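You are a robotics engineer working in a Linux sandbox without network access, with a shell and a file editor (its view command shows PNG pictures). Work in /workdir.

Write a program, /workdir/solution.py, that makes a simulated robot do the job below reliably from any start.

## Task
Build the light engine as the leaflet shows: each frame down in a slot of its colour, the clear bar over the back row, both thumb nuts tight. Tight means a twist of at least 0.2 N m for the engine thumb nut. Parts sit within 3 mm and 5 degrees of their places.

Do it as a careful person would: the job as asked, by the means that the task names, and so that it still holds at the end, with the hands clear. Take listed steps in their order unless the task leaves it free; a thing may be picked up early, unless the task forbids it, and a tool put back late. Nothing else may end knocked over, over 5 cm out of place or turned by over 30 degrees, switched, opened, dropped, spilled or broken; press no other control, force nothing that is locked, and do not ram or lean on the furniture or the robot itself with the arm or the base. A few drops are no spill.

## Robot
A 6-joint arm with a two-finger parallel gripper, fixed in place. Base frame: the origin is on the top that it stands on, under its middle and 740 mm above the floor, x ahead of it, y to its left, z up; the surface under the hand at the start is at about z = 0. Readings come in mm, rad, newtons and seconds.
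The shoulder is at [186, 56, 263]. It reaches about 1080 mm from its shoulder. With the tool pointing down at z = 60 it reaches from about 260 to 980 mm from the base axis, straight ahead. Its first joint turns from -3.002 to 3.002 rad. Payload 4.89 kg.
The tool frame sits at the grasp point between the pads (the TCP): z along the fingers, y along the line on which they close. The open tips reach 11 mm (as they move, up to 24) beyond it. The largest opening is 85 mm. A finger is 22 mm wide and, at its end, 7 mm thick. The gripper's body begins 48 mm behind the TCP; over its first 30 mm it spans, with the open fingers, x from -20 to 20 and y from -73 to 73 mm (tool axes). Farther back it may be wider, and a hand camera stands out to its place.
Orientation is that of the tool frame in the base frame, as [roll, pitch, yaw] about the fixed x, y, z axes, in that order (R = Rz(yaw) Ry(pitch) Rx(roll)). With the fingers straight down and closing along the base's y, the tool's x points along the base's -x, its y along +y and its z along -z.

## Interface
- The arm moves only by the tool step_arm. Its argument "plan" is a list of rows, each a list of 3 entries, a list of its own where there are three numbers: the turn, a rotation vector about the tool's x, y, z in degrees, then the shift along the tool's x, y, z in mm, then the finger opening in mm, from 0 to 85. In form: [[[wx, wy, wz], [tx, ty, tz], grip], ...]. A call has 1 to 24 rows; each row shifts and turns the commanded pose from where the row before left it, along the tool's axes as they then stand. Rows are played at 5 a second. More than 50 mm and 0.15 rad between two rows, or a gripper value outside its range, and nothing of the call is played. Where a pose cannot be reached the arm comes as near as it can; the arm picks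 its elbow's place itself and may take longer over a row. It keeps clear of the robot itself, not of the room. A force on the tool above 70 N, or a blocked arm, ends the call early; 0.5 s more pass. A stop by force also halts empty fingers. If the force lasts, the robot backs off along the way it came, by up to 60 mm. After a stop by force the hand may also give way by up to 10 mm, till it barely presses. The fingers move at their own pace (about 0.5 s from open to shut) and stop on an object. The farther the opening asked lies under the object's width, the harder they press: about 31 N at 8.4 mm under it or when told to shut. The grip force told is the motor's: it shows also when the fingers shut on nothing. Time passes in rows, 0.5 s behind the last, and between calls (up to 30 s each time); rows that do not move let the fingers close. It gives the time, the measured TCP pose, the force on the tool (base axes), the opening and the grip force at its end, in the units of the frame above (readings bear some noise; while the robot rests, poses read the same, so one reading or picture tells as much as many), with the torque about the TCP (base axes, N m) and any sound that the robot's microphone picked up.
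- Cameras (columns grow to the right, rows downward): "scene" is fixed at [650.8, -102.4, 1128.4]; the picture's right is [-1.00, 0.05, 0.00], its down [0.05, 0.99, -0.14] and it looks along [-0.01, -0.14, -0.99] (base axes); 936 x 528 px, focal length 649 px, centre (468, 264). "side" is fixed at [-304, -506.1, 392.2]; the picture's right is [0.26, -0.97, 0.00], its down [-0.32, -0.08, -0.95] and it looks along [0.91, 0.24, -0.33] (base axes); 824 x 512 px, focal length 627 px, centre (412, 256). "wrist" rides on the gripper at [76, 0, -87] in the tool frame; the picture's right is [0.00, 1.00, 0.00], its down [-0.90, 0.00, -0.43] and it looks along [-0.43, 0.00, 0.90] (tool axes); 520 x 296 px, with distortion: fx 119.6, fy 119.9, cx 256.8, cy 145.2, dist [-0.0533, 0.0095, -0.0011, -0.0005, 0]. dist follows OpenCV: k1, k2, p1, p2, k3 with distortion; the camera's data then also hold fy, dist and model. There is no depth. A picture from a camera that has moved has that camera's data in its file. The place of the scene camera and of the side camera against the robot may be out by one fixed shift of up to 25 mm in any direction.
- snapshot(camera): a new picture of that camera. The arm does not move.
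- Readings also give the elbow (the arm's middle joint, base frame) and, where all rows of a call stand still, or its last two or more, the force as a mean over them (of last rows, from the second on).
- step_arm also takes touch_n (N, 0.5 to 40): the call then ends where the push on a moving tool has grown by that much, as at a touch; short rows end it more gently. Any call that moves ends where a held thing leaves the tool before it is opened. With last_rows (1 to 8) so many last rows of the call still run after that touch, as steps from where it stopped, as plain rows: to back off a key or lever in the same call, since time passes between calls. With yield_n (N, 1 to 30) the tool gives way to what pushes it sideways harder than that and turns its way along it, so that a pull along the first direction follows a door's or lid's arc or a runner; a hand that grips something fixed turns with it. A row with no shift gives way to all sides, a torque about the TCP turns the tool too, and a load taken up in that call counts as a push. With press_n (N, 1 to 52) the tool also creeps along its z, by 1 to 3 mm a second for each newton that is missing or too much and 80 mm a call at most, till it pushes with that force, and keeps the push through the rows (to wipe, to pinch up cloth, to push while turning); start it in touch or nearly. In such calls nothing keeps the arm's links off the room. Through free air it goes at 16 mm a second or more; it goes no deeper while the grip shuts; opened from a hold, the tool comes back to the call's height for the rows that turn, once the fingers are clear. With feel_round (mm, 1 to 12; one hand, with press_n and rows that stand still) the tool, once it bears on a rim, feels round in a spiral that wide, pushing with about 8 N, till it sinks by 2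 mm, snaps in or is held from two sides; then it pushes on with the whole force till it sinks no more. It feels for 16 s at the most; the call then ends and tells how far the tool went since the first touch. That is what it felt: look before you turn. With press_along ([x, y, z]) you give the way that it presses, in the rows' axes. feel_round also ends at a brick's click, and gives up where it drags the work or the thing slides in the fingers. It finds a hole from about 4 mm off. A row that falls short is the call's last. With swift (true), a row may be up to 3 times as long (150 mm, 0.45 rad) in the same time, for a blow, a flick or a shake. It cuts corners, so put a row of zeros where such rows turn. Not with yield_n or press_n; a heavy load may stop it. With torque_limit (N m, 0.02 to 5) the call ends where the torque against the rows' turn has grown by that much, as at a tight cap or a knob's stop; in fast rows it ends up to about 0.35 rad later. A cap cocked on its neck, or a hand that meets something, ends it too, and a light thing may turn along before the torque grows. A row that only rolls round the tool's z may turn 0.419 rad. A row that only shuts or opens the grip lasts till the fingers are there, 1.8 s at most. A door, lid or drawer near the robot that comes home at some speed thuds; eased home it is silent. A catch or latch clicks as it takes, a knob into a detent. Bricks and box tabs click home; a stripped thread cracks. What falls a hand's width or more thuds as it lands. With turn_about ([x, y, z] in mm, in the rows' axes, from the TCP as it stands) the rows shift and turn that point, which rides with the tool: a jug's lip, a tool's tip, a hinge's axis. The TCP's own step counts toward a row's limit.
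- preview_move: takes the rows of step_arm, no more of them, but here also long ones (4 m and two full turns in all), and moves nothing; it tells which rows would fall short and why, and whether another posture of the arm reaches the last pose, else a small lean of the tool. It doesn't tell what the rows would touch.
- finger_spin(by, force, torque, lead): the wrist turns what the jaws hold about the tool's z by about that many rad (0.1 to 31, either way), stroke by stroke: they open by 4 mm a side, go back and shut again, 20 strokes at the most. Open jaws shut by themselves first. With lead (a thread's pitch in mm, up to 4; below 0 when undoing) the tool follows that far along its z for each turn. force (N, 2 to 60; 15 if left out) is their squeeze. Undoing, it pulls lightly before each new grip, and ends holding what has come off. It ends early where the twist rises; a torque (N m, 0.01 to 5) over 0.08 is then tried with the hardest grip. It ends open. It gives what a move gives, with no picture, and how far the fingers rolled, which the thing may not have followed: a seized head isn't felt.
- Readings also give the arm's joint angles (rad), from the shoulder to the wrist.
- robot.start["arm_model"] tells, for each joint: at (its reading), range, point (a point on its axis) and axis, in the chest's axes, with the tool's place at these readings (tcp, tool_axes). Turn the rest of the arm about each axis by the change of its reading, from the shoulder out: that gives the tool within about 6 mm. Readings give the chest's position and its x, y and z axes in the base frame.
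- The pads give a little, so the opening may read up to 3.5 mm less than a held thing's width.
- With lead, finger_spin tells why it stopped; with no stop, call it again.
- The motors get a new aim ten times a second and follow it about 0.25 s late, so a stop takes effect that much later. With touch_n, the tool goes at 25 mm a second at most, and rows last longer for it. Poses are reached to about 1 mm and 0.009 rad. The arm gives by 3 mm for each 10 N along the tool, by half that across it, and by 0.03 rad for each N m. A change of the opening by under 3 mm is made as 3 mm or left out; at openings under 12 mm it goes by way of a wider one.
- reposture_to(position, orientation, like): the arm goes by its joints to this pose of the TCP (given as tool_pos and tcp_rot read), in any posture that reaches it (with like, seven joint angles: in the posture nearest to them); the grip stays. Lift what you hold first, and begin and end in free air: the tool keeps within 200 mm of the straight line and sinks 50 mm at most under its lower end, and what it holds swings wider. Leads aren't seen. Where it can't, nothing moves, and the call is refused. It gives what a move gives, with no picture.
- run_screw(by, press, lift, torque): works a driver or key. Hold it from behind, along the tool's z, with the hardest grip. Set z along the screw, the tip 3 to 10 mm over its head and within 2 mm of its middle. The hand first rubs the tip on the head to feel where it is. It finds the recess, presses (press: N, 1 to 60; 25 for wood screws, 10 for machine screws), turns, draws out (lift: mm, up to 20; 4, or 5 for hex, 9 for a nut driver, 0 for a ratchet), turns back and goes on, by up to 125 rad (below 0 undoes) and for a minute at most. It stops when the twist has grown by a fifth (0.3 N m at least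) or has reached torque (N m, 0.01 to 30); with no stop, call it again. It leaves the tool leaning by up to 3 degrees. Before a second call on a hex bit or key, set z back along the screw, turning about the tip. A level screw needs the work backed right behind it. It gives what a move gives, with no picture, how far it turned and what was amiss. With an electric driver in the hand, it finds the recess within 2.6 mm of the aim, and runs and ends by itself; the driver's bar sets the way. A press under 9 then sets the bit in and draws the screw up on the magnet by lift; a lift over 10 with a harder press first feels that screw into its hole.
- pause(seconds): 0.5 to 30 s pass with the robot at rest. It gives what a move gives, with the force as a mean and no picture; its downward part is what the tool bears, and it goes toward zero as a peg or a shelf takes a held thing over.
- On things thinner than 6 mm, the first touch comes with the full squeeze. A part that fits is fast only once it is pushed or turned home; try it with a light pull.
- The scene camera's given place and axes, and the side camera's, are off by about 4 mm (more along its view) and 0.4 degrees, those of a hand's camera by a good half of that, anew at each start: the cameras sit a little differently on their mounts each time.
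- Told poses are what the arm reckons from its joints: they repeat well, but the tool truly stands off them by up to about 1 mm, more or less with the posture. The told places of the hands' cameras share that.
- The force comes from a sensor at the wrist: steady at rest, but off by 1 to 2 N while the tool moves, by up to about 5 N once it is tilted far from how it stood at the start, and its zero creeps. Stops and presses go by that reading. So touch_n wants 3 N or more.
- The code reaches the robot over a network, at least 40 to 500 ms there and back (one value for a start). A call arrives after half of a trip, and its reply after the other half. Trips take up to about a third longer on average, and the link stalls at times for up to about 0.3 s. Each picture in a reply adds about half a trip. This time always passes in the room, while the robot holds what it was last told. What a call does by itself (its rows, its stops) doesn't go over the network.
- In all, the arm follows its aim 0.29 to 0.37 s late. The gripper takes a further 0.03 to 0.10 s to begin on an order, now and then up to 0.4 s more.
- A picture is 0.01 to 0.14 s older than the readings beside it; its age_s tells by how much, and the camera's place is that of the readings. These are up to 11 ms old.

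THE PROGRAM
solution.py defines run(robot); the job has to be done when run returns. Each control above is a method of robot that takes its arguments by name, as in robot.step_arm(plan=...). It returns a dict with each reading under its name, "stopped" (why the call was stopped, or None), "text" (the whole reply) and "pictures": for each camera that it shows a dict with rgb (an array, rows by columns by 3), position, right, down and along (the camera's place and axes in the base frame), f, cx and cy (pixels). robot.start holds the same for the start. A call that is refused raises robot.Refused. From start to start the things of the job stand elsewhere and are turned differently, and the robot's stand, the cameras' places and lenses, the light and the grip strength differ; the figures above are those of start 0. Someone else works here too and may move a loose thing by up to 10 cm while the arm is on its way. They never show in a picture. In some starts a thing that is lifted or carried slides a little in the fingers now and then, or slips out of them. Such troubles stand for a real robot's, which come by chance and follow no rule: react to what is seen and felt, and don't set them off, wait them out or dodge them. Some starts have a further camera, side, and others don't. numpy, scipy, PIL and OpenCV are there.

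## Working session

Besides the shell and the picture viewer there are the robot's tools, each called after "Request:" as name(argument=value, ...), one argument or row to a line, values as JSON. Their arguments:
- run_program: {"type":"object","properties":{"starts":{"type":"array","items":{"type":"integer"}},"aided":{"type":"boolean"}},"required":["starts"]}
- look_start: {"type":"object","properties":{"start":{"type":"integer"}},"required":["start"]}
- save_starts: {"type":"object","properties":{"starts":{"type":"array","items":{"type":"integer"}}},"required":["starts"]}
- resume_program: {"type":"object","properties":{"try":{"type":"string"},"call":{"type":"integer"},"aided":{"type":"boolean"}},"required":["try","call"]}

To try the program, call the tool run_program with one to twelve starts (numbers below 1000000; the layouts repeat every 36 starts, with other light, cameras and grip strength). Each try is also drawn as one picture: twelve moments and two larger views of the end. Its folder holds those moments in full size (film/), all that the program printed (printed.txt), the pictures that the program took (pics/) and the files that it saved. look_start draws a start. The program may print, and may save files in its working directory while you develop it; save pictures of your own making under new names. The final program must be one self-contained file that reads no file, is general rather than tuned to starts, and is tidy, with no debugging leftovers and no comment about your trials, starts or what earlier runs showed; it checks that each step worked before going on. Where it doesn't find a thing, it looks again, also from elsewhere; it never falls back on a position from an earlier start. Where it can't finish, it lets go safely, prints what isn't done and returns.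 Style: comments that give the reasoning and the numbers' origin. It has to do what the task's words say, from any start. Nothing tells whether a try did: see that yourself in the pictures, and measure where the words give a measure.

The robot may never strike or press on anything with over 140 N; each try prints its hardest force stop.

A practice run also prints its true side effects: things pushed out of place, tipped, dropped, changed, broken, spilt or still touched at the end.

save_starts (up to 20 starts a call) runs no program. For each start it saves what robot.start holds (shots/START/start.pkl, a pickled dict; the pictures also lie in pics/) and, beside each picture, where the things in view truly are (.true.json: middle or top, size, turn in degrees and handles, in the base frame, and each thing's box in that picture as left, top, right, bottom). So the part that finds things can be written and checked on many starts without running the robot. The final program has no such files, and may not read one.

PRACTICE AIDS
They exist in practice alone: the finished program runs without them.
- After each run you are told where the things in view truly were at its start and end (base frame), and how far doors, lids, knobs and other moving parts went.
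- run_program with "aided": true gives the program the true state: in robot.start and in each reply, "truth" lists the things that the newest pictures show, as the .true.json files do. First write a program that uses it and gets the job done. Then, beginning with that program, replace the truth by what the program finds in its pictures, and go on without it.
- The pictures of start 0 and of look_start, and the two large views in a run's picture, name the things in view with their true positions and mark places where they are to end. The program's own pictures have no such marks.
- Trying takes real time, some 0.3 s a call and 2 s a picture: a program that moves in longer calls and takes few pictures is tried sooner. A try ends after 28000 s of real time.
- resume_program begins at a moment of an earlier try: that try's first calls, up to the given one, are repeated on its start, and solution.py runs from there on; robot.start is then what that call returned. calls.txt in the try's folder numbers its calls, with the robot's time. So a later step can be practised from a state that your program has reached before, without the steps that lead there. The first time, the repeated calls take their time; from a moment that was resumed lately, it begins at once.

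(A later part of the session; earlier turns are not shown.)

```bash
cd /workdir && cat src/sight.py
```

```text
from world import *

# ---------------------------------------------------------------------------------------------
# Finding things in pictures.
# ---------------------------------------------------------------------------------------------

# Colours as they look once a picture is balanced so that the table has its own.
PAINT = {name: np.array(rgb, np.float32) for name, rgb in {
    'table': (150, 175, 152), 'plate': (140, 140, 146), 'deck': (98, 98, 101), 'label': (185, 185, 178),
    'guide': (28, 29, 28), 'stud': (120, 120, 120), 'red': (135, 55, 52), 'green': (62, 110, 68), 'blue': (52, 72, 122),
    'brown': (88, 73, 64), 'yellow': (215, 185, 78), 'purple': (120, 88, 160), 'orange': (205, 118, 66),
    'teal': (70, 148, 143), 'pink': (186, 128, 142), 'white': (187, 192, 181)}.items()}
TABLE = PAINT['table']
FRAME_COLOURS = tuple(sorted({colour for colour, *_ in SLOTS}))


def whole(view):
    return 0, 0, view.w, view.h


def ground(view, z=0.0):
    """Where the ray of each pixel meets the height z; far away for rays that don't point down."""
    x, y = view.rays(1)
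    d = np.dstack([x, y, np.ones_like(x)]) @ view.T[:3, :3].T
    return view.T[:3, 3] + d * ((z - view.T[2, 3]) / np.minimum(d[..., 2:], -1e-3))


def off_colour(image, colour, dim, bright):
    """How far pixels are from a colour that may be lit more or less brightly."""
    light = (image * colour).sum(-1) / np.maximum((colour * colour).sum(-1), 1.0)
    return np.linalg.norm(image - np.clip(light, dim, bright)[..., None] * colour, axis=-1)


def balance(view, world):
    """Evens out colour cast, exposure and uneven light, by the table's colour round each pixel, and
    adds the bare table that shows to what is known of its extent."""
    floor = ground(view)
    bare = world.near_engine(floor) & (view.valid > 0) & (render(view, world.bodies(), whole(view), 1)[0] == 0)
    soft = blur(view.rgb, 0.7)
    tone = np.median(soft[bare], axis=0)
    weight = (bare & (off_colour(soft, tone, 0.75, 1.3) < 8)).astype(np.float32)
    local = (smooth(soft * weight[..., None], 24) + 0.01 * tone) / (smooth(weight, 24)[..., None] + 0.01)
    view.rgb = view.rgb * TABLE / local
    world.widen_bench(floor[cv2.erode(weight, np.ones((9, 9), np.uint8)) > 0])
    view.bench = world.on_bench(floor)


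def strange(view, bodies):
    """For each pixel, from 0 to 1: it shows something that is neither the table nor one of the bodies."""
    label, depth, faces, _ = render(view, bodies, whole(view), 1)
    image, weight = blur(view.rgb, 0.6), view.valid + 1e-3
    for _ in range(2):
        sums = np.stack([np.bincount(label.ravel(), (image[..., c] * weight).ravel(), len(faces)) for c in range(3)], 1)
        colours = (sums / (np.bincount(label.ravel(), weight.ravel(), len(faces))[:, None] + 1e-6)).astype(np.float32)
        colours[0] = TABLE
        weight = view.valid / (1 + ((image - colours[label]) ** 2).sum(2) / 30 ** 2) + 1e-3
    # The table's hue is true to 2 levels and shadows take up to a quarter of its light; painted
    # and shiny things vary more.
    bare = cv2.erode((label == 0).astype(np.uint8), np.ones((3, 3), np.uint8)) > 0
    expected = blur(colours[label], 1.0)
    odd = np.where(bare, off_colour(image, expected, 0.72, 1.2) / 5 - 1, off_colour(image, expected, 0.65, 1.5) / 10 - 1.2)
    return np.clip(odd, 0, 1), label, depth


def likeness(view, paint):
    """For each pixel, from 0 to 1: its colour could be that paint's."""
    image = blur(view.rgb, 0.6)
    brass = np.clip((image[..., 0] - image[..., 2]) / (image[..., 0] + 20) * 6 - 1, 0, 1) * (image[..., 0] > 0.9 * image[..., 1])
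    black = np.clip((95 - image.max(2)) / 20, 0, 1)
    if paint in FRAME_COLOURS:
        # Faces that the lamps don't reach are darker and lack a white sheen of some 30 levels.
        off = np.minimum(off_colour(image, PAINT[paint], 0.6, 1.4), off_colour(image, PAINT[paint] - 30, 0.25, 1.3))
        return np.clip(2 - off / (5 + 0.035 * image.sum(2)), 0, 1)
    return {'brass': brass, 'black': black, 'flange': 1 - black}.get(paint, 1 - brass)


def telling(solids):
    """The solids whose look can be foretold, each with the name that likeness() knows its paint by."""
    named = [(s, s.paint.strip('.')) for s in solids]
    return [(s, name if name in FRAME_COLOURS + ('brass', 'black', 'flange') else 'grey')
            for s, name in named if name not in ('pane', 'label', 'hole', 'ribbon')]


class Evidence:
    """What a view shows beyond the known bodies. Unless the thing sought may lie anywhere, only the bare table counts."""

    def __init__(self, view, bodies, anywhere=False):
        self.view, self.known = view, {}
        self.odd, label, self.depth = strange(view, bodies)
        self.bare = cv2.erode((label == 0).astype(np.uint8), np.ones((3, 3), np.uint8)) > 0
        self.counts = view.valid * (view.bench | (label > 0) if anywhere else view.bench & self.bare)

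    def marks(self, paint):
        """+1 where a thing of that paint shows, -1 where it surely isn't, 0 where nothing can be told."""
        if paint not in self.known:
            like = likeness(self.view, paint)
            against = np.where(self.bare, 1 - self.odd * (1 + like) / 2, (1 - self.odd) * (1 - like))
            self.known[paint] = (self.odd * like - against) * self.counts
        return self.known[paint]

    def strike(self, T, solids):
        """A thing has been found here, so these pixels tell nothing more."""
        covered = (render(self.view, [(T, solids)], whole(self.view), 1)[0] > 0).astype(np.uint8)
        self.counts, self.known = self.counts * (1 - cv2.dilate(covered, np.ones((3, 3), np.uint8))), {}


class Silhouette:
    """Compares a shape's outline, paint by paint, with the evidence of one or more views."""

    def __init__(self, solids, evidence):
        solids, names = zip(*telling(solids))
        paints = sorted(set(names))
        shapes = [outline(s) for s in solids]
        self.points, self.ends = np.concatenate(shapes), np.cumsum([len(s) for s in shapes])[:-1]
        self.middles, self.codes = np.array([s.T[:3, 3] for s in solids]), [paints.index(n) + 1 for n in names]
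        self.centre = (self.points.min(0) + self.points.max(0)) / 2
        self.views = [e.view for e in evidence]
        self.marks = [np.array([np.max([e.marks(p) for p in paints], 0)] + [e.marks(p) for p in paints]) for e in evidence]

    def draw(self, T, margin):
        """For each view: which pixels the shape covers, and the marks there (outside it, those of any of its paints)."""
        for view, marks in zip(self.views, self.marks):
            uv = view.project(apply(T, self.points))
            x0, y0 = np.clip(uv.min(0) - margin, 0, (view.w - 1, view.h - 1)).astype(int)
            x1, y1 = np.clip(uv.max(0) + margin + 2, (x0 + 1, y0 + 1), (view.w, view.h)).astype(int)
            mask = np.zeros((y1 - y0, x1 - x0), np.uint8)
            shapes = np.split(np.round(8 * (uv - (x0, y0))).astype(np.int32), self.ends)
            for k in np.argsort(-np.linalg.norm(apply(T, self.middles) - view.T[:3, 3], axis=1)):
                cv2.fillConvexPoly(mask, cv2.convexHull(shapes[k]), self.codes[k], shift=3)
            yield mask > 0, np.choose(mask, marks[:, y0:y1, x0:x1])

    def gain(self, T):
        return sum(float(marks[inside].sum()) for inside, marks in self.draw(T, 0))

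    def share(self, T):
        """From 0 to 1: the outline is filled, and nothing is left over round it."""
        good = bad = 0.0
        for inside, marks in self.draw(T, 6):
            far, near = (cv2.dilate(inside.astype(np.uint8), np.ones((k, k), np.uint8)) for k in (11, 3))
            good += np.maximum(marks[inside], 0).sum()
            bad += (0.5 - np.minimum(marks[inside], 0.5)).sum() / 1.5 + np.maximum(marks[far > near], 0).sum()
        return good / (good + bad + 5)

    def climb(self, T, steps, rounds=3):
        """Moves T uphill by ever smaller steps: shifts (mm) along the base axes and turns (degrees) about them."""
        best, moves = self.gain(T), np.diag(steps)[np.flatnonzero(steps)]
        for _ in range(rounds):
            for _ in range(12):
                middle = apply(T, self.centre)
                tries = [pose(middle + d[:3], rot(np.radians(d[3:]))) @ pose(-middle) @ T for d in np.r_[moves, -moves]]
                gains = [self.gain(t) for t in tries]
                if max(gains) <= best:
                    break
                best, T = max(gains), tries[int(np.argmax(gains))]
            moves = moves / 2
        return T

    def patches(self, k=0):
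        """The marked patches of a view: (pixel at the middle, count of pixels)."""
        _, _, stats, middles = cv2.connectedComponentsWithStats((self.marks[k][0] > 0.3).astype(np.uint8))
        return [(m, s[cv2.CC_STAT_AREA]) for m, s in zip(middles[1:], stats[1:]) if s[cv2.CC_STAT_AREA] >= 20]

    def standing(self, pixel, yaws):
        """The upright pose on the table, near a pixel of the first view, whose outline fits best: (share, pose)."""
        middle = ray_point(self.views[0], pixel, self.centre[2])
        tries = sorted((pose(middle, rot_z(yaw)) @ pose(-self.centre) for yaw in yaws), key=self.gain)[-3:]
        step = max(4.0, np.ptp(self.points, axis=0).max() / 25)
        T = max((self.climb(T, (step, step, 0, 0, 0, 8)) for T in tries), key=self.gain)
        return self.share(T), T


def fit(views, others, solids, T, spread, pivot=None, softs=(1.5, 1, 0.5, 0, 0), margin=8):
    """Moves a body from T until its drawing matches the views. `spread` is how far it may be off (mm and
    degrees) along and about the axes of `pivot`. Gives the pose and the last Match of each view."""
    start = pose(T[:3, 3]) if pivot is None else pivot
    shape, P = placed(inv(start) @ T, solids), start
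    firm = np.diag(1 / (np.maximum(spread, 1e-3) * ([1.0] * 3 + [np.pi / 180] * 3)) ** 2)
    for soften in softs:
        H, g, matches = firm.copy(), -firm @ offset(start, P), []
        for view in views:
            window = view.window(P, shape, margin + 2 * soften)
            if min(window[2] - window[0], window[3] - window[1]) > 8:
                matches.append(Match(view, [(P, shape)] + others, window, 2 if soften > 1 else 3, soften))
                h, b = matches[-1].normal()
                H, g = H + h / 9, g + b / 9    # neighbouring pixels err alike, so about one in nine counts
        P = nudged(P, np.linalg.solve(H, g))
    return P @ inv(start) @ T, matches


def misfit(views, others, solids, poses, margin=4):
    """For each pose of a body, how much of the views is left unexplained, and on how many pixels it
    shows; all are judged on the same pixels. A pose of None leaves the body out."""
    results = np.zeros((len(poses), 2))
    for view in views:
        window = view.window(pose(), [s for T in poses if T is not None for s in placed(T, solids)], margin)
        if min(window[2] - window[0], window[3] - window[1]) > 8:
            for row, T in zip(results, poses):
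                match = Match(view, [(pose(), []) if T is None else (T, solids)] + others, window, 2)
                row += match.loss, match.pixels_of(0)
    return results


def presence(views, others, solids, T):
    """What a body explains in the views, for each of its pixels: 0.5 or more where it really is, and
    about 0 or less where it isn't."""
    (there, pixels), (gone, _) = misfit(views, others, solids, [T, None], 3)
    return (gone - there) / (pixels + 20)


def sample(view, X, image):
    uv = view.project(X).astype(np.float32)
    return cv2.remap(image, uv[..., 0], uv[..., 1], cv2.INTER_LINEAR)


def find_engine(view, around, reach, turns):
    """Correlates the engine's plan with the picture laid flat on the deck's height; gives (score, pose)."""
    step, half = 4.0, np.array([188, 112])
    X = np.dstack(np.meshgrid(*(np.arange(-h, h + 0.1, step / 3) for h in half), [0.0]))
    plan = np.tile(TABLE, X.shape[:2] + (1,))
    for s in sorted(engine_shape(), key=lambda s: s.T[2, 3] + s.half[2]):
        plan[np.all(np.abs(apply(inv(s.T), X)[..., :2]) < s.half[:2], axis=2)] = PAINT[s.paint.strip('.')]
    plan = blur(plan, 2)[::3, ::3]
    xs, ys = (np.arange(-h - reach, h + reach + 0.1, step) for h in half)
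    X, image, found = np.dstack(np.meshgrid(xs, ys, [DECK])), blur(view.rgb, 1.0), []
    image[view.valid == 0] = image.mean((0, 1))
    for turn in turns:
        T = around @ flat(0, 0, 0, turn)
        _, score, _, (i, j) = cv2.minMaxLoc(cv2.matchTemplate(sample(view, apply(T, X), image), plan, cv2.TM_CCOEFF_NORMED))
        found.append((score, T @ flat(xs[i] + half[0], ys[j] + half[1])))
    return max(found, key=lambda f: f[0])


def ray_point(view, pixel, z):
    x, y = (r[int(round(pixel[1])), int(round(pixel[0]))] for r in view.rays(1))
    d = view.T[:3, :3] @ (x, y, 1)
    return view.T[:3, 3] + d * (z - view.T[2, 3]) / min(d[2], -1e-3)


def spot(view, world, wanted, but=()):
    """Looks for things that stand upright on the bare table; the best match takes its patch, then the
    next best. Gives their poses. True matches share 0.7 or more of their outline with the marks."""
    evidence = Evidence(view, world.bodies(but))
    frames = [box('grey', (-18, 18), (P[1, 3] - 3, P[1, 3] + 3), (6, 46)) for P in POCKETS]    # a rack's load, of any colour
    found, tried, left = {}, {}, list(wanted)
    while left:
        offers = []
        for thing in {t.name: t for t in reversed(left)}.values():
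            solids = thing.solids + (frames if thing.name == 'rack' else [])
            shape = Silhouette(solids, [evidence])
            for pixel, count in shape.patches():
                key = (thing.name, count, *pixel)
                if key not in tried:
                    size = next(shape.draw(flat(*ray_point(view, pixel, 10)[:2]), 0))[0].sum()
                    if 0.3 * size < count < 25 * size:
                        tried[key] = shape.standing(pixel, range(0, {'nut': 1, 'lens': 360}.get(thing.name, 180), 15))
                if key in tried:
                    offers.append((*tried[key], thing, solids))
        share, T, thing, solids = max(offers, key=lambda offer: offer[0], default=(0, None, None, None))
        if share < 0.68:
            break
        found[thing] = T
        left.remove(thing)
        evidence.strike(T, solids)
    return found


def find_leaflet(view, world):
    """The leaflet stands on the table behind the engine; None if it doesn't show there."""
    shape = Silhouette(world.leaflet.solids, [Evidence(view, world.bodies([world.leaflet]))])
    tries = [world.engine.T @ flat(x, y, 0, yaw) for x in range(-200, 201, 50) for y in range(110, 300, 40) for yaw in (-15, 0, 15)]
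    T = shape.climb(max(tries, key=shape.gain), (24, 24, 0, 0, 0, 6), 5)
    inside, marks = next(shape.draw(T, 0))
    return T if (marks[inside] > 0).sum() > 0.6 * (marks[inside] != 0).sum() + 200 else None


def top_colour(matches, paint):
    """The mean colour that Matches found on their first body's top faces of one paint."""
    faces = [(m.area[k], m.colours[k]) for m in matches for k, face in enumerate(m.faces) if face == (0, paint, 2)]
    return sum((area * colour for area, colour in faces), np.zeros(3)) / (sum(area for area, _ in faces) + 1e-6)


def colour_miss(colour, name):
    """How far a colour is from a paint, for its brightness."""
    return off_colour(colour, PAINT[name], 0.55, 1.45) / (20 + np.linalg.norm(colour))


def label_side(view, T):
    """Along which way of the fan's y its label faces: -1 or 1, or 0 if the view shows neither hub well.
    The label reads about 130 and the bare hub about 15."""
    eye = apply(inv(T), view.T[:3, 3]) - (0, 0, 20)
    side = np.sign(eye[1])
    hub = apply(T, [[(x, 6 * side, 20 + z) for x in (-3, 0, 3)] for z in (-3, 0, 3)])
    if abs(eye[1]) < 0.3 * np.linalg.norm(eye) or sample(view, hub, view.valid).min() < 1:
        return 0
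    return side if sample(view, hub, view.rgb).mean() > 60 else -side


def rod(a, b, radius):
    z = (b - a) / np.linalg.norm(b - a)
    x = np.cross(z, np.eye(3)[np.argmin(np.abs(z))])
    x /= np.linalg.norm(x)
    size = (2 * radius, 2 * radius, np.linalg.norm(b - a) + 1.6 * radius)
    return Solid('arm.', pose((a + b) / 2, np.c_[x, np.cross(z, x), z]), size, True)


def leave_out(view, bodies, grow):
    """From now on the pixels that show these bodies don't count, nor `grow` pixels round them."""
    hidden = (render(view, bodies, whole(view), 1)[0] > 0).astype(np.uint8)
    view.valid = view.valid * (1 - cv2.dilate(hidden, cv2.getStructuringElement(cv2.MORPH_ELLIPSE, (2 * grow + 1,) * 2)))
```

```bash
cd /workdir && cat src/eyes.py src/world.py
```

```text
from fallen import *
from plan import *
from arm import *

# ---------------------------------------------------------------------------------------------
# Looking about.
# ---------------------------------------------------------------------------------------------

class Failure(Exception):
    """The job can't be carried on."""


class Rig:
    """The arm with its cameras: moves along clear routes and takes pictures in true places."""

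    def __init__(self, robot):
        self.robot, self.arm, self.world = robot, Arm(robot), World()
        self.kin = self.arm.kin
        self.planner = Planner(self.world, self.kin)
        self.mount = np.zeros(6)    # how the hand camera sits off its told place
        self.scene = None           # the true place of the scene camera
        self.held = self.G = None   # the part in the hand, and the tool's pose in that part's frame
        self.slid = np.zeros(3)     # how far the leaflet has been slid from where it stood

    def view(self, camera='wrist'):
        view = View(self.robot.snapshot(camera=camera)['pictures'][camera])
        if camera == 'wrist':
            view.T = nudged(view.T, self.mount)
        elif self.scene is not None:
            view.T = self.scene
        arm = stand_shape() + [MAST] + [rod(*link) for link in self.kin.links(self.arm.T)]
        leave_out(view, [(self.arm.T, hand_shape(self.arm.width)), (pose(), arm)], 2 if camera == 'wrist' else 8)
        return view

    def picture(self, camera='wrist'):
        """A view for seeking things: its colours can be compared with PAINT, and the parts that are
        printed on the leaflet don't count."""
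        view, leaflet = self.view(camera), self.world.leaflet
        if leaflet.T is not None:
            leave_out(view, [(leaflet.T, leaflet.solids)], 3)
        balance(view, self.world)
        return view

    def body(self):
        """What rides on the wrist, in the tool frame."""
        if self.held:
            return Boxes([(pose(), hand_shape(self.arm.width)), (inv(self.G), self.held.solids)])
        return hand_boxes(round(min(max(self.arm.width, self.arm.opening), 85)))

    def travel(self, goal):
        """Goes to a pose by a clear route; False if there is none or the arm doesn't get there."""
        corners = self.planner.route(self.arm.T, goal, self.body(), self.planner.obstacles())
        if corners is None or not self.arm.allows(corners):
            return False
        for T in corners:
            if not self.arm.is_at(T, 1.5) and (self.arm.go(T, 30.0 if self.held else 45.0) or not self.arm.is_at(T, 6)):
                return False
        return True

    def yaws_from(self, yaw, count):
        """Sides spread evenly from `yaw`, those nearest to the camera's present one first."""
        return sorted(yaw + np.arange(count) * 360 / count, key=lambda y: -np.cos(np.radians(y - yaw_of(self.arm.T))))

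    def sides(self, yaw, count):
        """The same, each side with the two next to it in case it has no room."""
        return [[side, side + 30, side - 30] for side in self.yaws_from(yaw, count)]

    def go_over(self, point, height, yaws, aside=0.0, tilt=0.0):
        """Brings the hand camera over a point, on the first side of `yaws` where there is room. With
        `aside` the fingers stay that far beyond the point, so that they don't hide it."""
        body, obstacles, found = self.body(), self.planner.obstacles(), []
        for (k, yaw), lean, dz in itertools.product(enumerate(yaws), (0, 20, -20, 40, -40), (0, 40, 100)):
            T = hand((point[0], point[1], 0), yaw, tilt + lean) @ pose((-aside, 0, -height - dz))
            if self.planner.is_free(T, body, obstacles, 12):
                found.append((k + abs(lean) / 10 + dz / 40, T))
        return any(self.travel(T) for _, T in sorted(found, key=lambda f: f[0])[:4])

    def look(self, *where):
        """A list with the picture from go_over's place, or an empty one if the hand can't get there."""
        return [self.picture()] if self.go_over(*where) else []


class Survey(Rig):
    """Finds out where everything stands."""

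    def find_engine_in_scene(self):
        """The engine's rough pose. If the arm hides it, the arm swings aside at its present height."""
        for swing in (0.0, 0.5, -1.0):
            if swing:
                self.arm.go(self.kin.from_wrist(self.kin.to_wrist(self.arm.T) + (swing, 0, 0, 0, 0, 0)), touch_n=5)
            view = self.view('scene')
            score, T = find_engine(view, flat(*ray_point(view, view.c, 0)[:2]), 400, range(0, 360, 4))
            if score > 0.6:
                self.world.engine.T = fit([view], [], self.world.engine.solids, T, (20, 20, 0, 0, 0, 5), softs=(3, 3, 2, 1))[0]
                return view
        raise Failure('the engine is not to be seen')

    def align(self, view):
        """Moves the scene camera's place until its picture agrees with where the engine is."""
        engine = self.world.engine
        seen = find_engine(view, engine.T, 40, (-2, 0, 2))[1]
        seen = fit([view], [], engine.solids, seen, (20, 20, 0, 0, 0, 5), softs=(3, 2))[0]
        view.T = engine.T @ inv(seen) @ view.T
        seen = fit([view], [], engine.solids, engine.T, (20, 20, 20, 0.5, 0.5, 0.5), view.T, (2, 1, 0.5, 0.5))[0]
        self.scene = view.T = engine.T @ inv(seen) @ view.T
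        balance(view, self.world)
        self.world.leaflet.T = find_leaflet(view, self.world)

    def calibrate(self):
        """The engine, seen from four sides, gives both its own pose and the hand camera's true place."""
        engine = self.world.engine
        views = [self.view() for yaws in self.sides(yaw_of(engine.T), 4) if self.go_over(engine.T[:3, 3], 130, yaws)]
        if len(views) < 3:
            raise Failure('the hand camera cannot be brought over the engine')
        # The tall posts can mislead the correlation in one view, so all start from the median.
        rough = nudged(engine.T, np.median([offset(engine.T, find_engine(v, engine.T, 48, range(-4, 5, 2))[1]) for v in views], axis=0))
        engine.T, seen = fit(views, [], engine.solids, rough, (10, 10, 0, 0, 0, 3), softs=(3, 2, 1.5))[0], []
        for view in views:
            T = fit([view], [], engine.solids, engine.T, (5, 5, 3, 0.5, 0.5, 1), softs=(2, 1.5, 1))[0]
            T, (match,) = fit([view], [], engine.solids, T, (20, 20, 20, 5, 5, 5), softs=(1, 0.5, 0, 0))
            # Beyond the picture's own scatter, told tool poses are off by some 0.2 mm and 0.04 degrees.
            scatter = 9 * np.linalg.inv(match.normal()[0]) + np.diag([0.2 ** 2] * 3 + [0.0007 ** 2] * 3)
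            seen.append((view.T, inv(T) @ view.T, np.linalg.cholesky(np.linalg.inv(scatter)).T))

        def misses(x):
            T = engine.T @ flat(x[6], x[7], 0, x[8])
            usual = [x[:3] / 3, x[3:6] / 0.006]    # the camera's mount is true to about 3 mm and 0.3 degrees
            return np.concatenate([firm @ offset(T @ local, nudged(told, x[:6])) for told, local, firm in seen] + usual)

        x = least_squares(misses, np.zeros(9), x_scale='jac', loss='cauchy', f_scale=2.0).x
        self.mount, engine.T = x[:6], engine.T @ flat(x[6], x[7], 0, x[8])
        for view in views:
            view.T = nudged(view.T, self.mount)
        return views

    def sweep(self, near):
        """Ever more views: from both sides of a point, then from all round the engine. Each comes with one
        by the scene camera, since the arm now hides another part of the table."""
        across = self.arm.T[:3, 1] * (70, 70, 0)
        around = apply(self.world.engine.T, [(x, y, 0) for x in (-380, 0, 380) for y in (-260, 40)])
        for point in [near + across, near - across] + sorted(around, key=lambda p: np.linalg.norm(p - near)):
            yield self.look(point, 140, self.yaws_from(yaw_of(self.arm.T), 4), 20) + [self.picture('scene')]

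    def unplaced(self):
        """The things that should stand upright on the table, but it isn't known where."""
        parts = [p for p in self.world.parts if not (p.tumbled or p is self.held or p.name in FRAME_COLOURS)]
        return [t for t in self.world.racks + parts if t.T is None]

    def note(self, view):
        """Enters those of them that a view shows."""
        for thing, T in spot(view, self.world, self.unplaced()).items():
            thing.T = T

    def refresh(self, view, point):
        """Settles the upright parts on the table round a point, and looks for those that have been moved."""
        world = self.world
        for part in world.parts:
            stands = part.T is not None and not (part.rack or part.fitted or part.tumbled)
            if not stands or np.linalg.norm(part.middle() - point) > 110 + part.kind.radius:
                continue
            others = world.bodies([part])
            shape = Silhouette(part.solids, [Evidence(view, others)])
            T = shape.climb(part.T, (4, 4, 0, 0, 0, 4))
            inside, marks = next(shape.draw(T, 0))
            if shape.share(T) > 0.6:
                part.T = fit([view], others, part.solids, T, (4, 4, 0, 0, 0, 6))[0]
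            elif marks[inside].sum() < -0.3 * inside.sum():
                part.lose(part.middle(), tumbled=False)
        if self.unplaced():
            self.note(view)

    def rack_views(self, rack):
        """One view over each half of a rack, with the fingers beside it, so that all frames show their tops."""
        yaws = self.yaws_from(yaw_of(rack.T), 2)
        yaws += [yaw + turn for yaw in yaws for turn in (40, -40)]
        return [view for y in (-70, 70) for view in self.look(apply(rack.T, (0, y, 0)), 100, yaws, 45)]

    def fit_rack(self, rack, solids, views):
        """The pose of a rack. Its pockets repeat every 36 mm, so the fit starts from several places along it."""
        others = self.world.bodies([rack] + self.world.load_of(rack))
        tries = [fit(views, others, solids, rack.T @ flat(0, y), (10, 10, 0, 0, 0, 4), softs=(4, 3, 2, 1))[0]
                 for y in range(-36, 37, 18)]
        T = tries[np.argmin(misfit(views, others, solids, tries)[:, 0])]
        return fit(views, others, solids, T, (3, 3, 0, 0, 0, 1), softs=(1, 0.5, 0))

    def read_racks(self):
        """Reads the colour of each frame's top, and shares the leaflet's colours out among the pockets."""
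        # Each frame is drawn with a ribbon, so that the ribbons that there are don't tint the tops under them.
        frames = [Solid(f'{k} {s.paint}', P @ s.T, 2 * s.half) for k, P in enumerate(POCKETS) for s in frame_shape('red')]
        pockets = []
        for rack in self.world.racks:
            views = self.rack_views(rack)
            if not views:
                raise Failure('the hand camera cannot be brought over a rack')
            rack.T, matches = self.fit_rack(rack, rack.solids + frames, views)
            pockets += [(rack, P, top_colour(matches, f'{k} red')) for k, P in enumerate(POCKETS)]
        parts = [p for p in self.world.parts if p.name in FRAME_COLOURS]
        for i, j in zip(*linear_sum_assignment([[colour_miss(colour, p.name) for p in parts] for *_, colour in pockets])):
            rack, P, _ = pockets[i]
            parts[j].rack, parts[j].T = rack, rack.T @ P

    def survey(self):
        world, leaflet = self.world, self.world.leaflet
        scene = self.find_engine_in_scene()
        self.align(scene)
        views = self.calibrate()
        self.align(scene)
        if leaflet.T is not None:
            others = world.bodies([leaflet])
            leaflet.T = fit(views + [scene], others, leaflet.solids, leaflet.T, (15, 15, 0, 0, 0, 4), softs=(4, 3, 2, 1.5, 1))[0]
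        self.note(scene)
        self.leaflet_aside()
        sweep = self.sweep(apply(world.engine.T, (0, -100, 0)))
        while self.unplaced() and (views := next(sweep, None)):
            for view in views[::-1]:
                self.note(view)
        if any(rack.T is None for rack in world.racks):
            raise Failure('a rack of frames is not to be seen')
        self.read_racks()
        for part in self.unplaced():
            part.lose(world.engine.T[:3, 3], tumbled=False)

    def settle_leaflet(self):
        """By its outline alone, since the edges of its print would mislead a fit that starts far off."""
        world, view = self.world, self.view('scene')
        balance(view, world)
        shape = Silhouette(world.leaflet.solids, [Evidence(view, world.bodies([world.leaflet]))])
        world.leaflet.T = shape.climb(world.leaflet.T, (16, 16, 0, 0, 0, 4), 5)

    def slide_leaflet(self, shift):
        """Takes the leaflet by its top edge and slides it along the table. How far it has gone is read from
        pictures taken before and after, while the arm stands high and hides little of it."""
        arm, leaflet, back = self.arm, self.world.leaflet, pose((0, 0, -110))
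        arm.grip(50)
        grip = next((LEAFLET_GRIP @ S for S in HALF_TURN if self.travel(leaflet.T @ LEAFLET_GRIP @ S @ back)), None)
        if grip is None:
            return
        self.settle_leaflet()
        before = leaflet.T
        if not (arm.go(before @ grip @ back) or arm.creep(before @ grip, 5, 4)):
            arm.grip(0)
            start = arm.T[:3, 3]
            # The board reads 3 mm between the pads, and slides under about 2 N.
            if arm.width > 1:
                arm.shift(shift, 4, touch_n=10)
            leaflet.T = pose((arm.T[:3, 3] - start) * (1, 1, 0)) @ before
            arm.grip(50)
        arm.go(arm.T @ back, 15)
        self.settle_leaflet()
        self.slid += (leaflet.T - before)[:3, 3]

    def leaflet_aside(self):
        """A leaflet that the shoulder would shove is first moved out of its way."""
        for _ in range(2):
            if self.planner.crowds_shoulder(self.world.leaflet.T):
                self.note(self.picture('scene'))
                shift = self.planner.leaflet_shift()
                if shift is not None:
                    self.slide_leaflet(shift)

    def leaflet_back(self):
        """Puts the leaflet where it stood, well within the 50 mm that the task allows."""
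        for _ in range(3):
            if np.linalg.norm(self.slid) > 15:
                self.slide_leaflet(-self.slid)
        if np.linalg.norm(self.slid) > 40:
            raise Failure('the leaflet cannot be put back')

    def settle_rack(self, rack, views):
        """Racks stand loose and shift a little as frames are drawn or dropped."""
        world = self.world
        others = world.bodies([rack] + world.load_of(rack))
        world.move_rack(rack, fit(views, others, world.loaded(rack), rack.T, (3, 3, 0, 0, 0, 1), softs=(2, 1, 0.5))[0])

    def find_rack(self, rack):
        """Finds a rack that may have been moved, with all that stands in it."""
        world = self.world
        ghost = Thing('loaded rack', world.loaded(rack))
        for view in itertools.chain.from_iterable(itertools.islice(self.sweep(rack.T[:3, 3]), 3)):
            found = spot(view, world, [ghost], [rack] + world.load_of(rack))
            if found and np.linalg.norm(found[ghost][:3, 3] - rack.T[:3, 3]) < 130:
                world.move_rack(rack, min((found[ghost] @ S for S in HALF_TURN), key=lambda T: np.linalg.norm(offset(rack.T, T)[3:])))
                break
        world.move_rack(rack, self.fit_rack(rack, ghost.solids, self.rack_views(rack))[0])

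    def read_label(self, fan, views):
        """The fan's outline doesn't tell its front from its back; only the label on its hub does."""
        side = sum(label_side(view, fan.T) for view in views)
        for yaws in self.sides(yaw_of(fan.T) + 90, 2):
            if side == 0:
                side = sum(label_side(view, fan.T) for view in self.look(fan.middle(), 75, yaws, 30, -15))
        if side > 0:
            fan.T = fan.T @ HALF_TURN[1]
        return side != 0

    def examine(self, part, point, least=0.45):
        """Looks closely at a point from three sides, and enters the part if it lies there with that much presence."""
        world, kind = self.world, part.kind
        height = 45 + max(kind.radius, point[2])
        views = [view for yaws in self.sides(yaw_of(self.arm.T), 3) for view in self.look(point, height, yaws, 30, -15)]
        if len(views) < 2:
            return False
        for rack in world.racks:
            if np.linalg.norm(rack.T[:3, 3] - point) < 170:
                self.settle_rack(rack, views)
        pockets = world.empty_pockets() if part.name in FRAME_COLOURS else []
        seats = [world.engine.T @ p.seat for p in world.parts if p.kind is kind or {p.name, part.name} <= set(FRAME_COLOURS)]
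        if part.name == 'bar':
            seats += [seats[0] @ P for P in BAR_PERCHES]
        T = locate(kind, views, world.bodies(), point, [P for _, P in pockets] + seats)
        if presence(views, world.bodies(), part.solids, T) < least:
            return False
        part.T, part.tumbled = T, True
        part.rack = next((rack for rack, P in pockets if kind.apart(T, P) < 3), None)
        if part.name == 'fan':
            self.read_label(part, views)
        return True

    def relocate(self, part, point):
        """Forgets a part's pose and takes it anew at a point; if it isn't there, it has to be sought."""
        part.lose(point, tumbled=True)
        self.examine(part, point)

    def search(self, part):
        """Finds a part that has fallen or isn't where it was."""
        world, views, tried, least = self.world, [], [], 0.7
        self.arm.grip(85)
        for station, (*close, scene) in enumerate(self.sweep(part.last)):
            views += close
            for view in close + [scene]:
                self.refresh(view, part.last)
            if part.T is not None:
                return
            if station == 4:
                # Pieces of the engine can pass for a pale part, so a faint match is taken only for want of a clear one.
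                tried, least = [], 0.45
            if station > 0:
                # The scene camera looks into the lamps' glare on whatever lies flat, so it has half a vote.
                scene.valid = scene.valid / 2
                volume = Volume(part.kind, views + [scene], world.bodies(), world.bench.min(0), world.bench.max(0), 5.0)
                points = volume.peaks(part.last)
                # Among the guides a pale part hardly stands out, but there it doesn't bounce far either.
                points.insert(1, np.r_[part.last[:2], 30])
                fresh = (p for p in points if not world.out_of_play(p) and all(np.linalg.norm((p - q)[:2]) > 25 for q in tried))
                for point in itertools.islice(fresh, 2):
                    tried.append(point)
                    if self.examine(part, point, least):
                        return
        raise Failure(f'the {part.name} part is not to be found')
from models import *

# ---------------------------------------------------------------------------------------------
# What is known to stand where, and how near the robot comes to it.
# ---------------------------------------------------------------------------------------------

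class Thing:
    def __init__(self, name, solids, T=None):
        self.name, self.solids, self.T = name, solids, T


class Part(Thing):
    """A loose part; T is None while it isn't known where it lies, and while it is in the hand."""

    def __init__(self, kind, seat):
        super().__init__(kind.name, kind.solids)
        self.kind = kind
        self.seat = seat        # its place in the engine's frame
        self.last = None        # the point where it was lost
        self.rack = None        # the rack that it stands in
        self.tumbled = False    # it has fallen or been knocked, and may lie any way up
        self.fitted = False

    def middle(self):
        return apply(self.T, self.kind.centre)

    def lose(self, where, tumbled):
        self.T, self.last, self.rack, self.tumbled, self.fitted = None, where, None, tumbled, False


class World:
    def __init__(self):
        self.engine, self.leaflet = Thing('engine', engine_shape()), Thing('leaflet', leaflet_shape())
        self.stand = Thing('stand', stand_shape(), pose())
        self.racks = [Thing('rack', rack_shape()) for _ in range(2)]
        frames, nut = {colour: frame_kind(colour) for colour, *_ in SLOTS}, nut_kind()
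        # Each kind with its seat in the engine's frame, in the leaflet's order. The lens has its
        # flange in the guides at y = -36; a nut first rests 6 turns of 1 mm above the bar.
        steps = ([(prism_kind(), flat(-52, 0, DECK))] + [(frames[c], flat(x, y, DECK, turn)) for c, x, y, turn in SLOTS]
                 + [(fan_kind(), flat(113, 0, DECK)), (lens_kind(), flat(-52, -64, DECK)), (bar_kind(), flat(0, BACK_ROW, POST_TOP))]
                 + [(nut, flat(x, BACK_ROW, STUD_TOP - nut.entry)) for x in (-POST_X, POST_X)])
        self.parts = [Part(kind, seat) for kind, seat in steps]
        self.bench = np.zeros((0, 2), np.float32)    # outline of the table top, as far as it has been seen

    def things(self, but=()):
        return [t for t in [self.engine, self.leaflet, self.stand] + self.racks + self.parts if t.T is not None and t not in but]

    def bodies(self, but=()):
        return [(t.T, t.solids) for t in self.things(but)]

    def load_of(self, holder):
        """The parts that stand in a rack, or in the engine."""
        return [p for p in self.parts if p.rack is holder or (p.fitted and holder is self.engine)]

    def loaded(self, holder):
        """The solids of a rack or the engine together with its load, in its own frame."""
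        return holder.solids + [s for p in self.load_of(holder) for s in placed(inv(holder.T) @ p.T, p.solids)]

    def move_rack(self, rack, T):
        for thing in self.load_of(rack):
            thing.T = T @ inv(rack.T) @ thing.T
        rack.T = T

    def empty_pockets(self):
        """Each as (rack, pose)."""
        return [(rack, rack.T @ P) for rack in self.racks for P in POCKETS
                if all(np.linalg.norm(p.T[:3, 3] - (rack.T @ P)[:3, 3]) > 10 for p in self.load_of(rack))]

    def near_engine(self, X):
        """The table reaches no farther from the engine, which is bolted to it."""
        local = apply(inv(self.engine.T), X)
        return (np.abs(local[..., 0]) < 690) & (np.abs(local[..., 1] + 40) < 430)

    def out_of_play(self, point):
        """No part is carried there, and the hand can't work there: by the robot's stand, or behind the leaflet."""
        behind = self.leaflet.T is not None and np.all(np.abs(apply(inv(self.leaflet.T), point)[:2] - (0, 200)) < (230, 200))
        return behind or np.hypot(point[0], point[1]) < 250

    def widen_bench(self, X):
        self.bench = cv2.convexHull(np.r_[self.bench, X[:, :2]].astype(np.float32))[:, 0]

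    def on_bench(self, X, margin=0.0):
        inside = np.ones(np.shape(X)[:-1], bool)
        corners = cv2.approxPolyDP(self.bench, 5, True)[:, 0]
        for a, (dx, dy) in zip(corners, np.roll(corners, -1, 0) - corners):
            inside &= dx * (X[..., 1] - a[1]) - dy * (X[..., 0] - a[0]) > margin * np.hypot(dx, dy)
        return inside


def skyline(bodies, X):
    """The height of the known bodies over points (x, y) of the table."""
    top = np.zeros(X.shape[:-1], np.float32)
    above = np.concatenate([X, np.full(top.shape + (1,), 500.0)], -1)
    for M, solid in ((inv(T @ s.T), s) for T, solids in bodies for s in solids):
        near, hit, _ = cast(solid, np.moveaxis(apply(M, above), -1, 0), M[:3, :3] @ (1e-4, 2e-4, -1))
        top = np.where(hit, np.maximum(top, 500 - near), top)
    return top.astype(np.float32)


class Boxes:
    """Solids as arrays, for measuring gaps; a round one counts as the box that holds it."""

    def __init__(self, bodies):
        self.T = np.array([T @ s.T for T, solids in bodies for s in solids])
        self.half = np.array([s.half for _, solids in bodies for s in solids])

    def distances(self, points):
        """From each point to each box."""
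        local = np.einsum('pnk,nkj->pnj', points[:, None] - self.T[:, :3, 3], self.T[:, :3, :3])
        return np.linalg.norm(np.maximum(np.abs(local) - self.half, 0), axis=2)

    def gaps(self, other, T, far=30.0):
        """For each of the other boxes, moved by T, the gap to the nearest of these (separating axes), `far` at most."""
        B = T @ other.T
        j, i = np.nonzero(self.distances(B[:, :3, 3]) < np.linalg.norm(other.half, axis=1)[:, None] + far)
        gaps = np.full(len(B), float(far))
        if len(i):
            a, b = self.T[i, :3, :3].transpose(0, 2, 1), B[j, :3, :3].transpose(0, 2, 1)
            axes = np.concatenate([a, b, np.cross(a[:, :, None], b[:, None]).reshape(-1, 9, 3)], 1)
            apart = np.abs(axes @ (B[j, :3, 3] - self.T[i, :3, 3])[..., None])
            apart -= np.abs(axes @ a.transpose(0, 2, 1)) @ self.half[i, :, None]
            apart -= np.abs(axes @ b.transpose(0, 2, 1)) @ other.half[j, :, None]
            length = np.linalg.norm(axes, axis=2)
            np.minimum.at(gaps, j, np.where(length > 0.01, apart[..., 0] / np.maximum(length, 0.01), -1e3).max(1))
        return gaps

    def heights(self, T):
        """The lowest point of each box, moved by T."""
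        B = T @ self.T
        return B[:, 2, 3] - (np.abs(B[:, 2, :3]) * self.half).sum(1)
```

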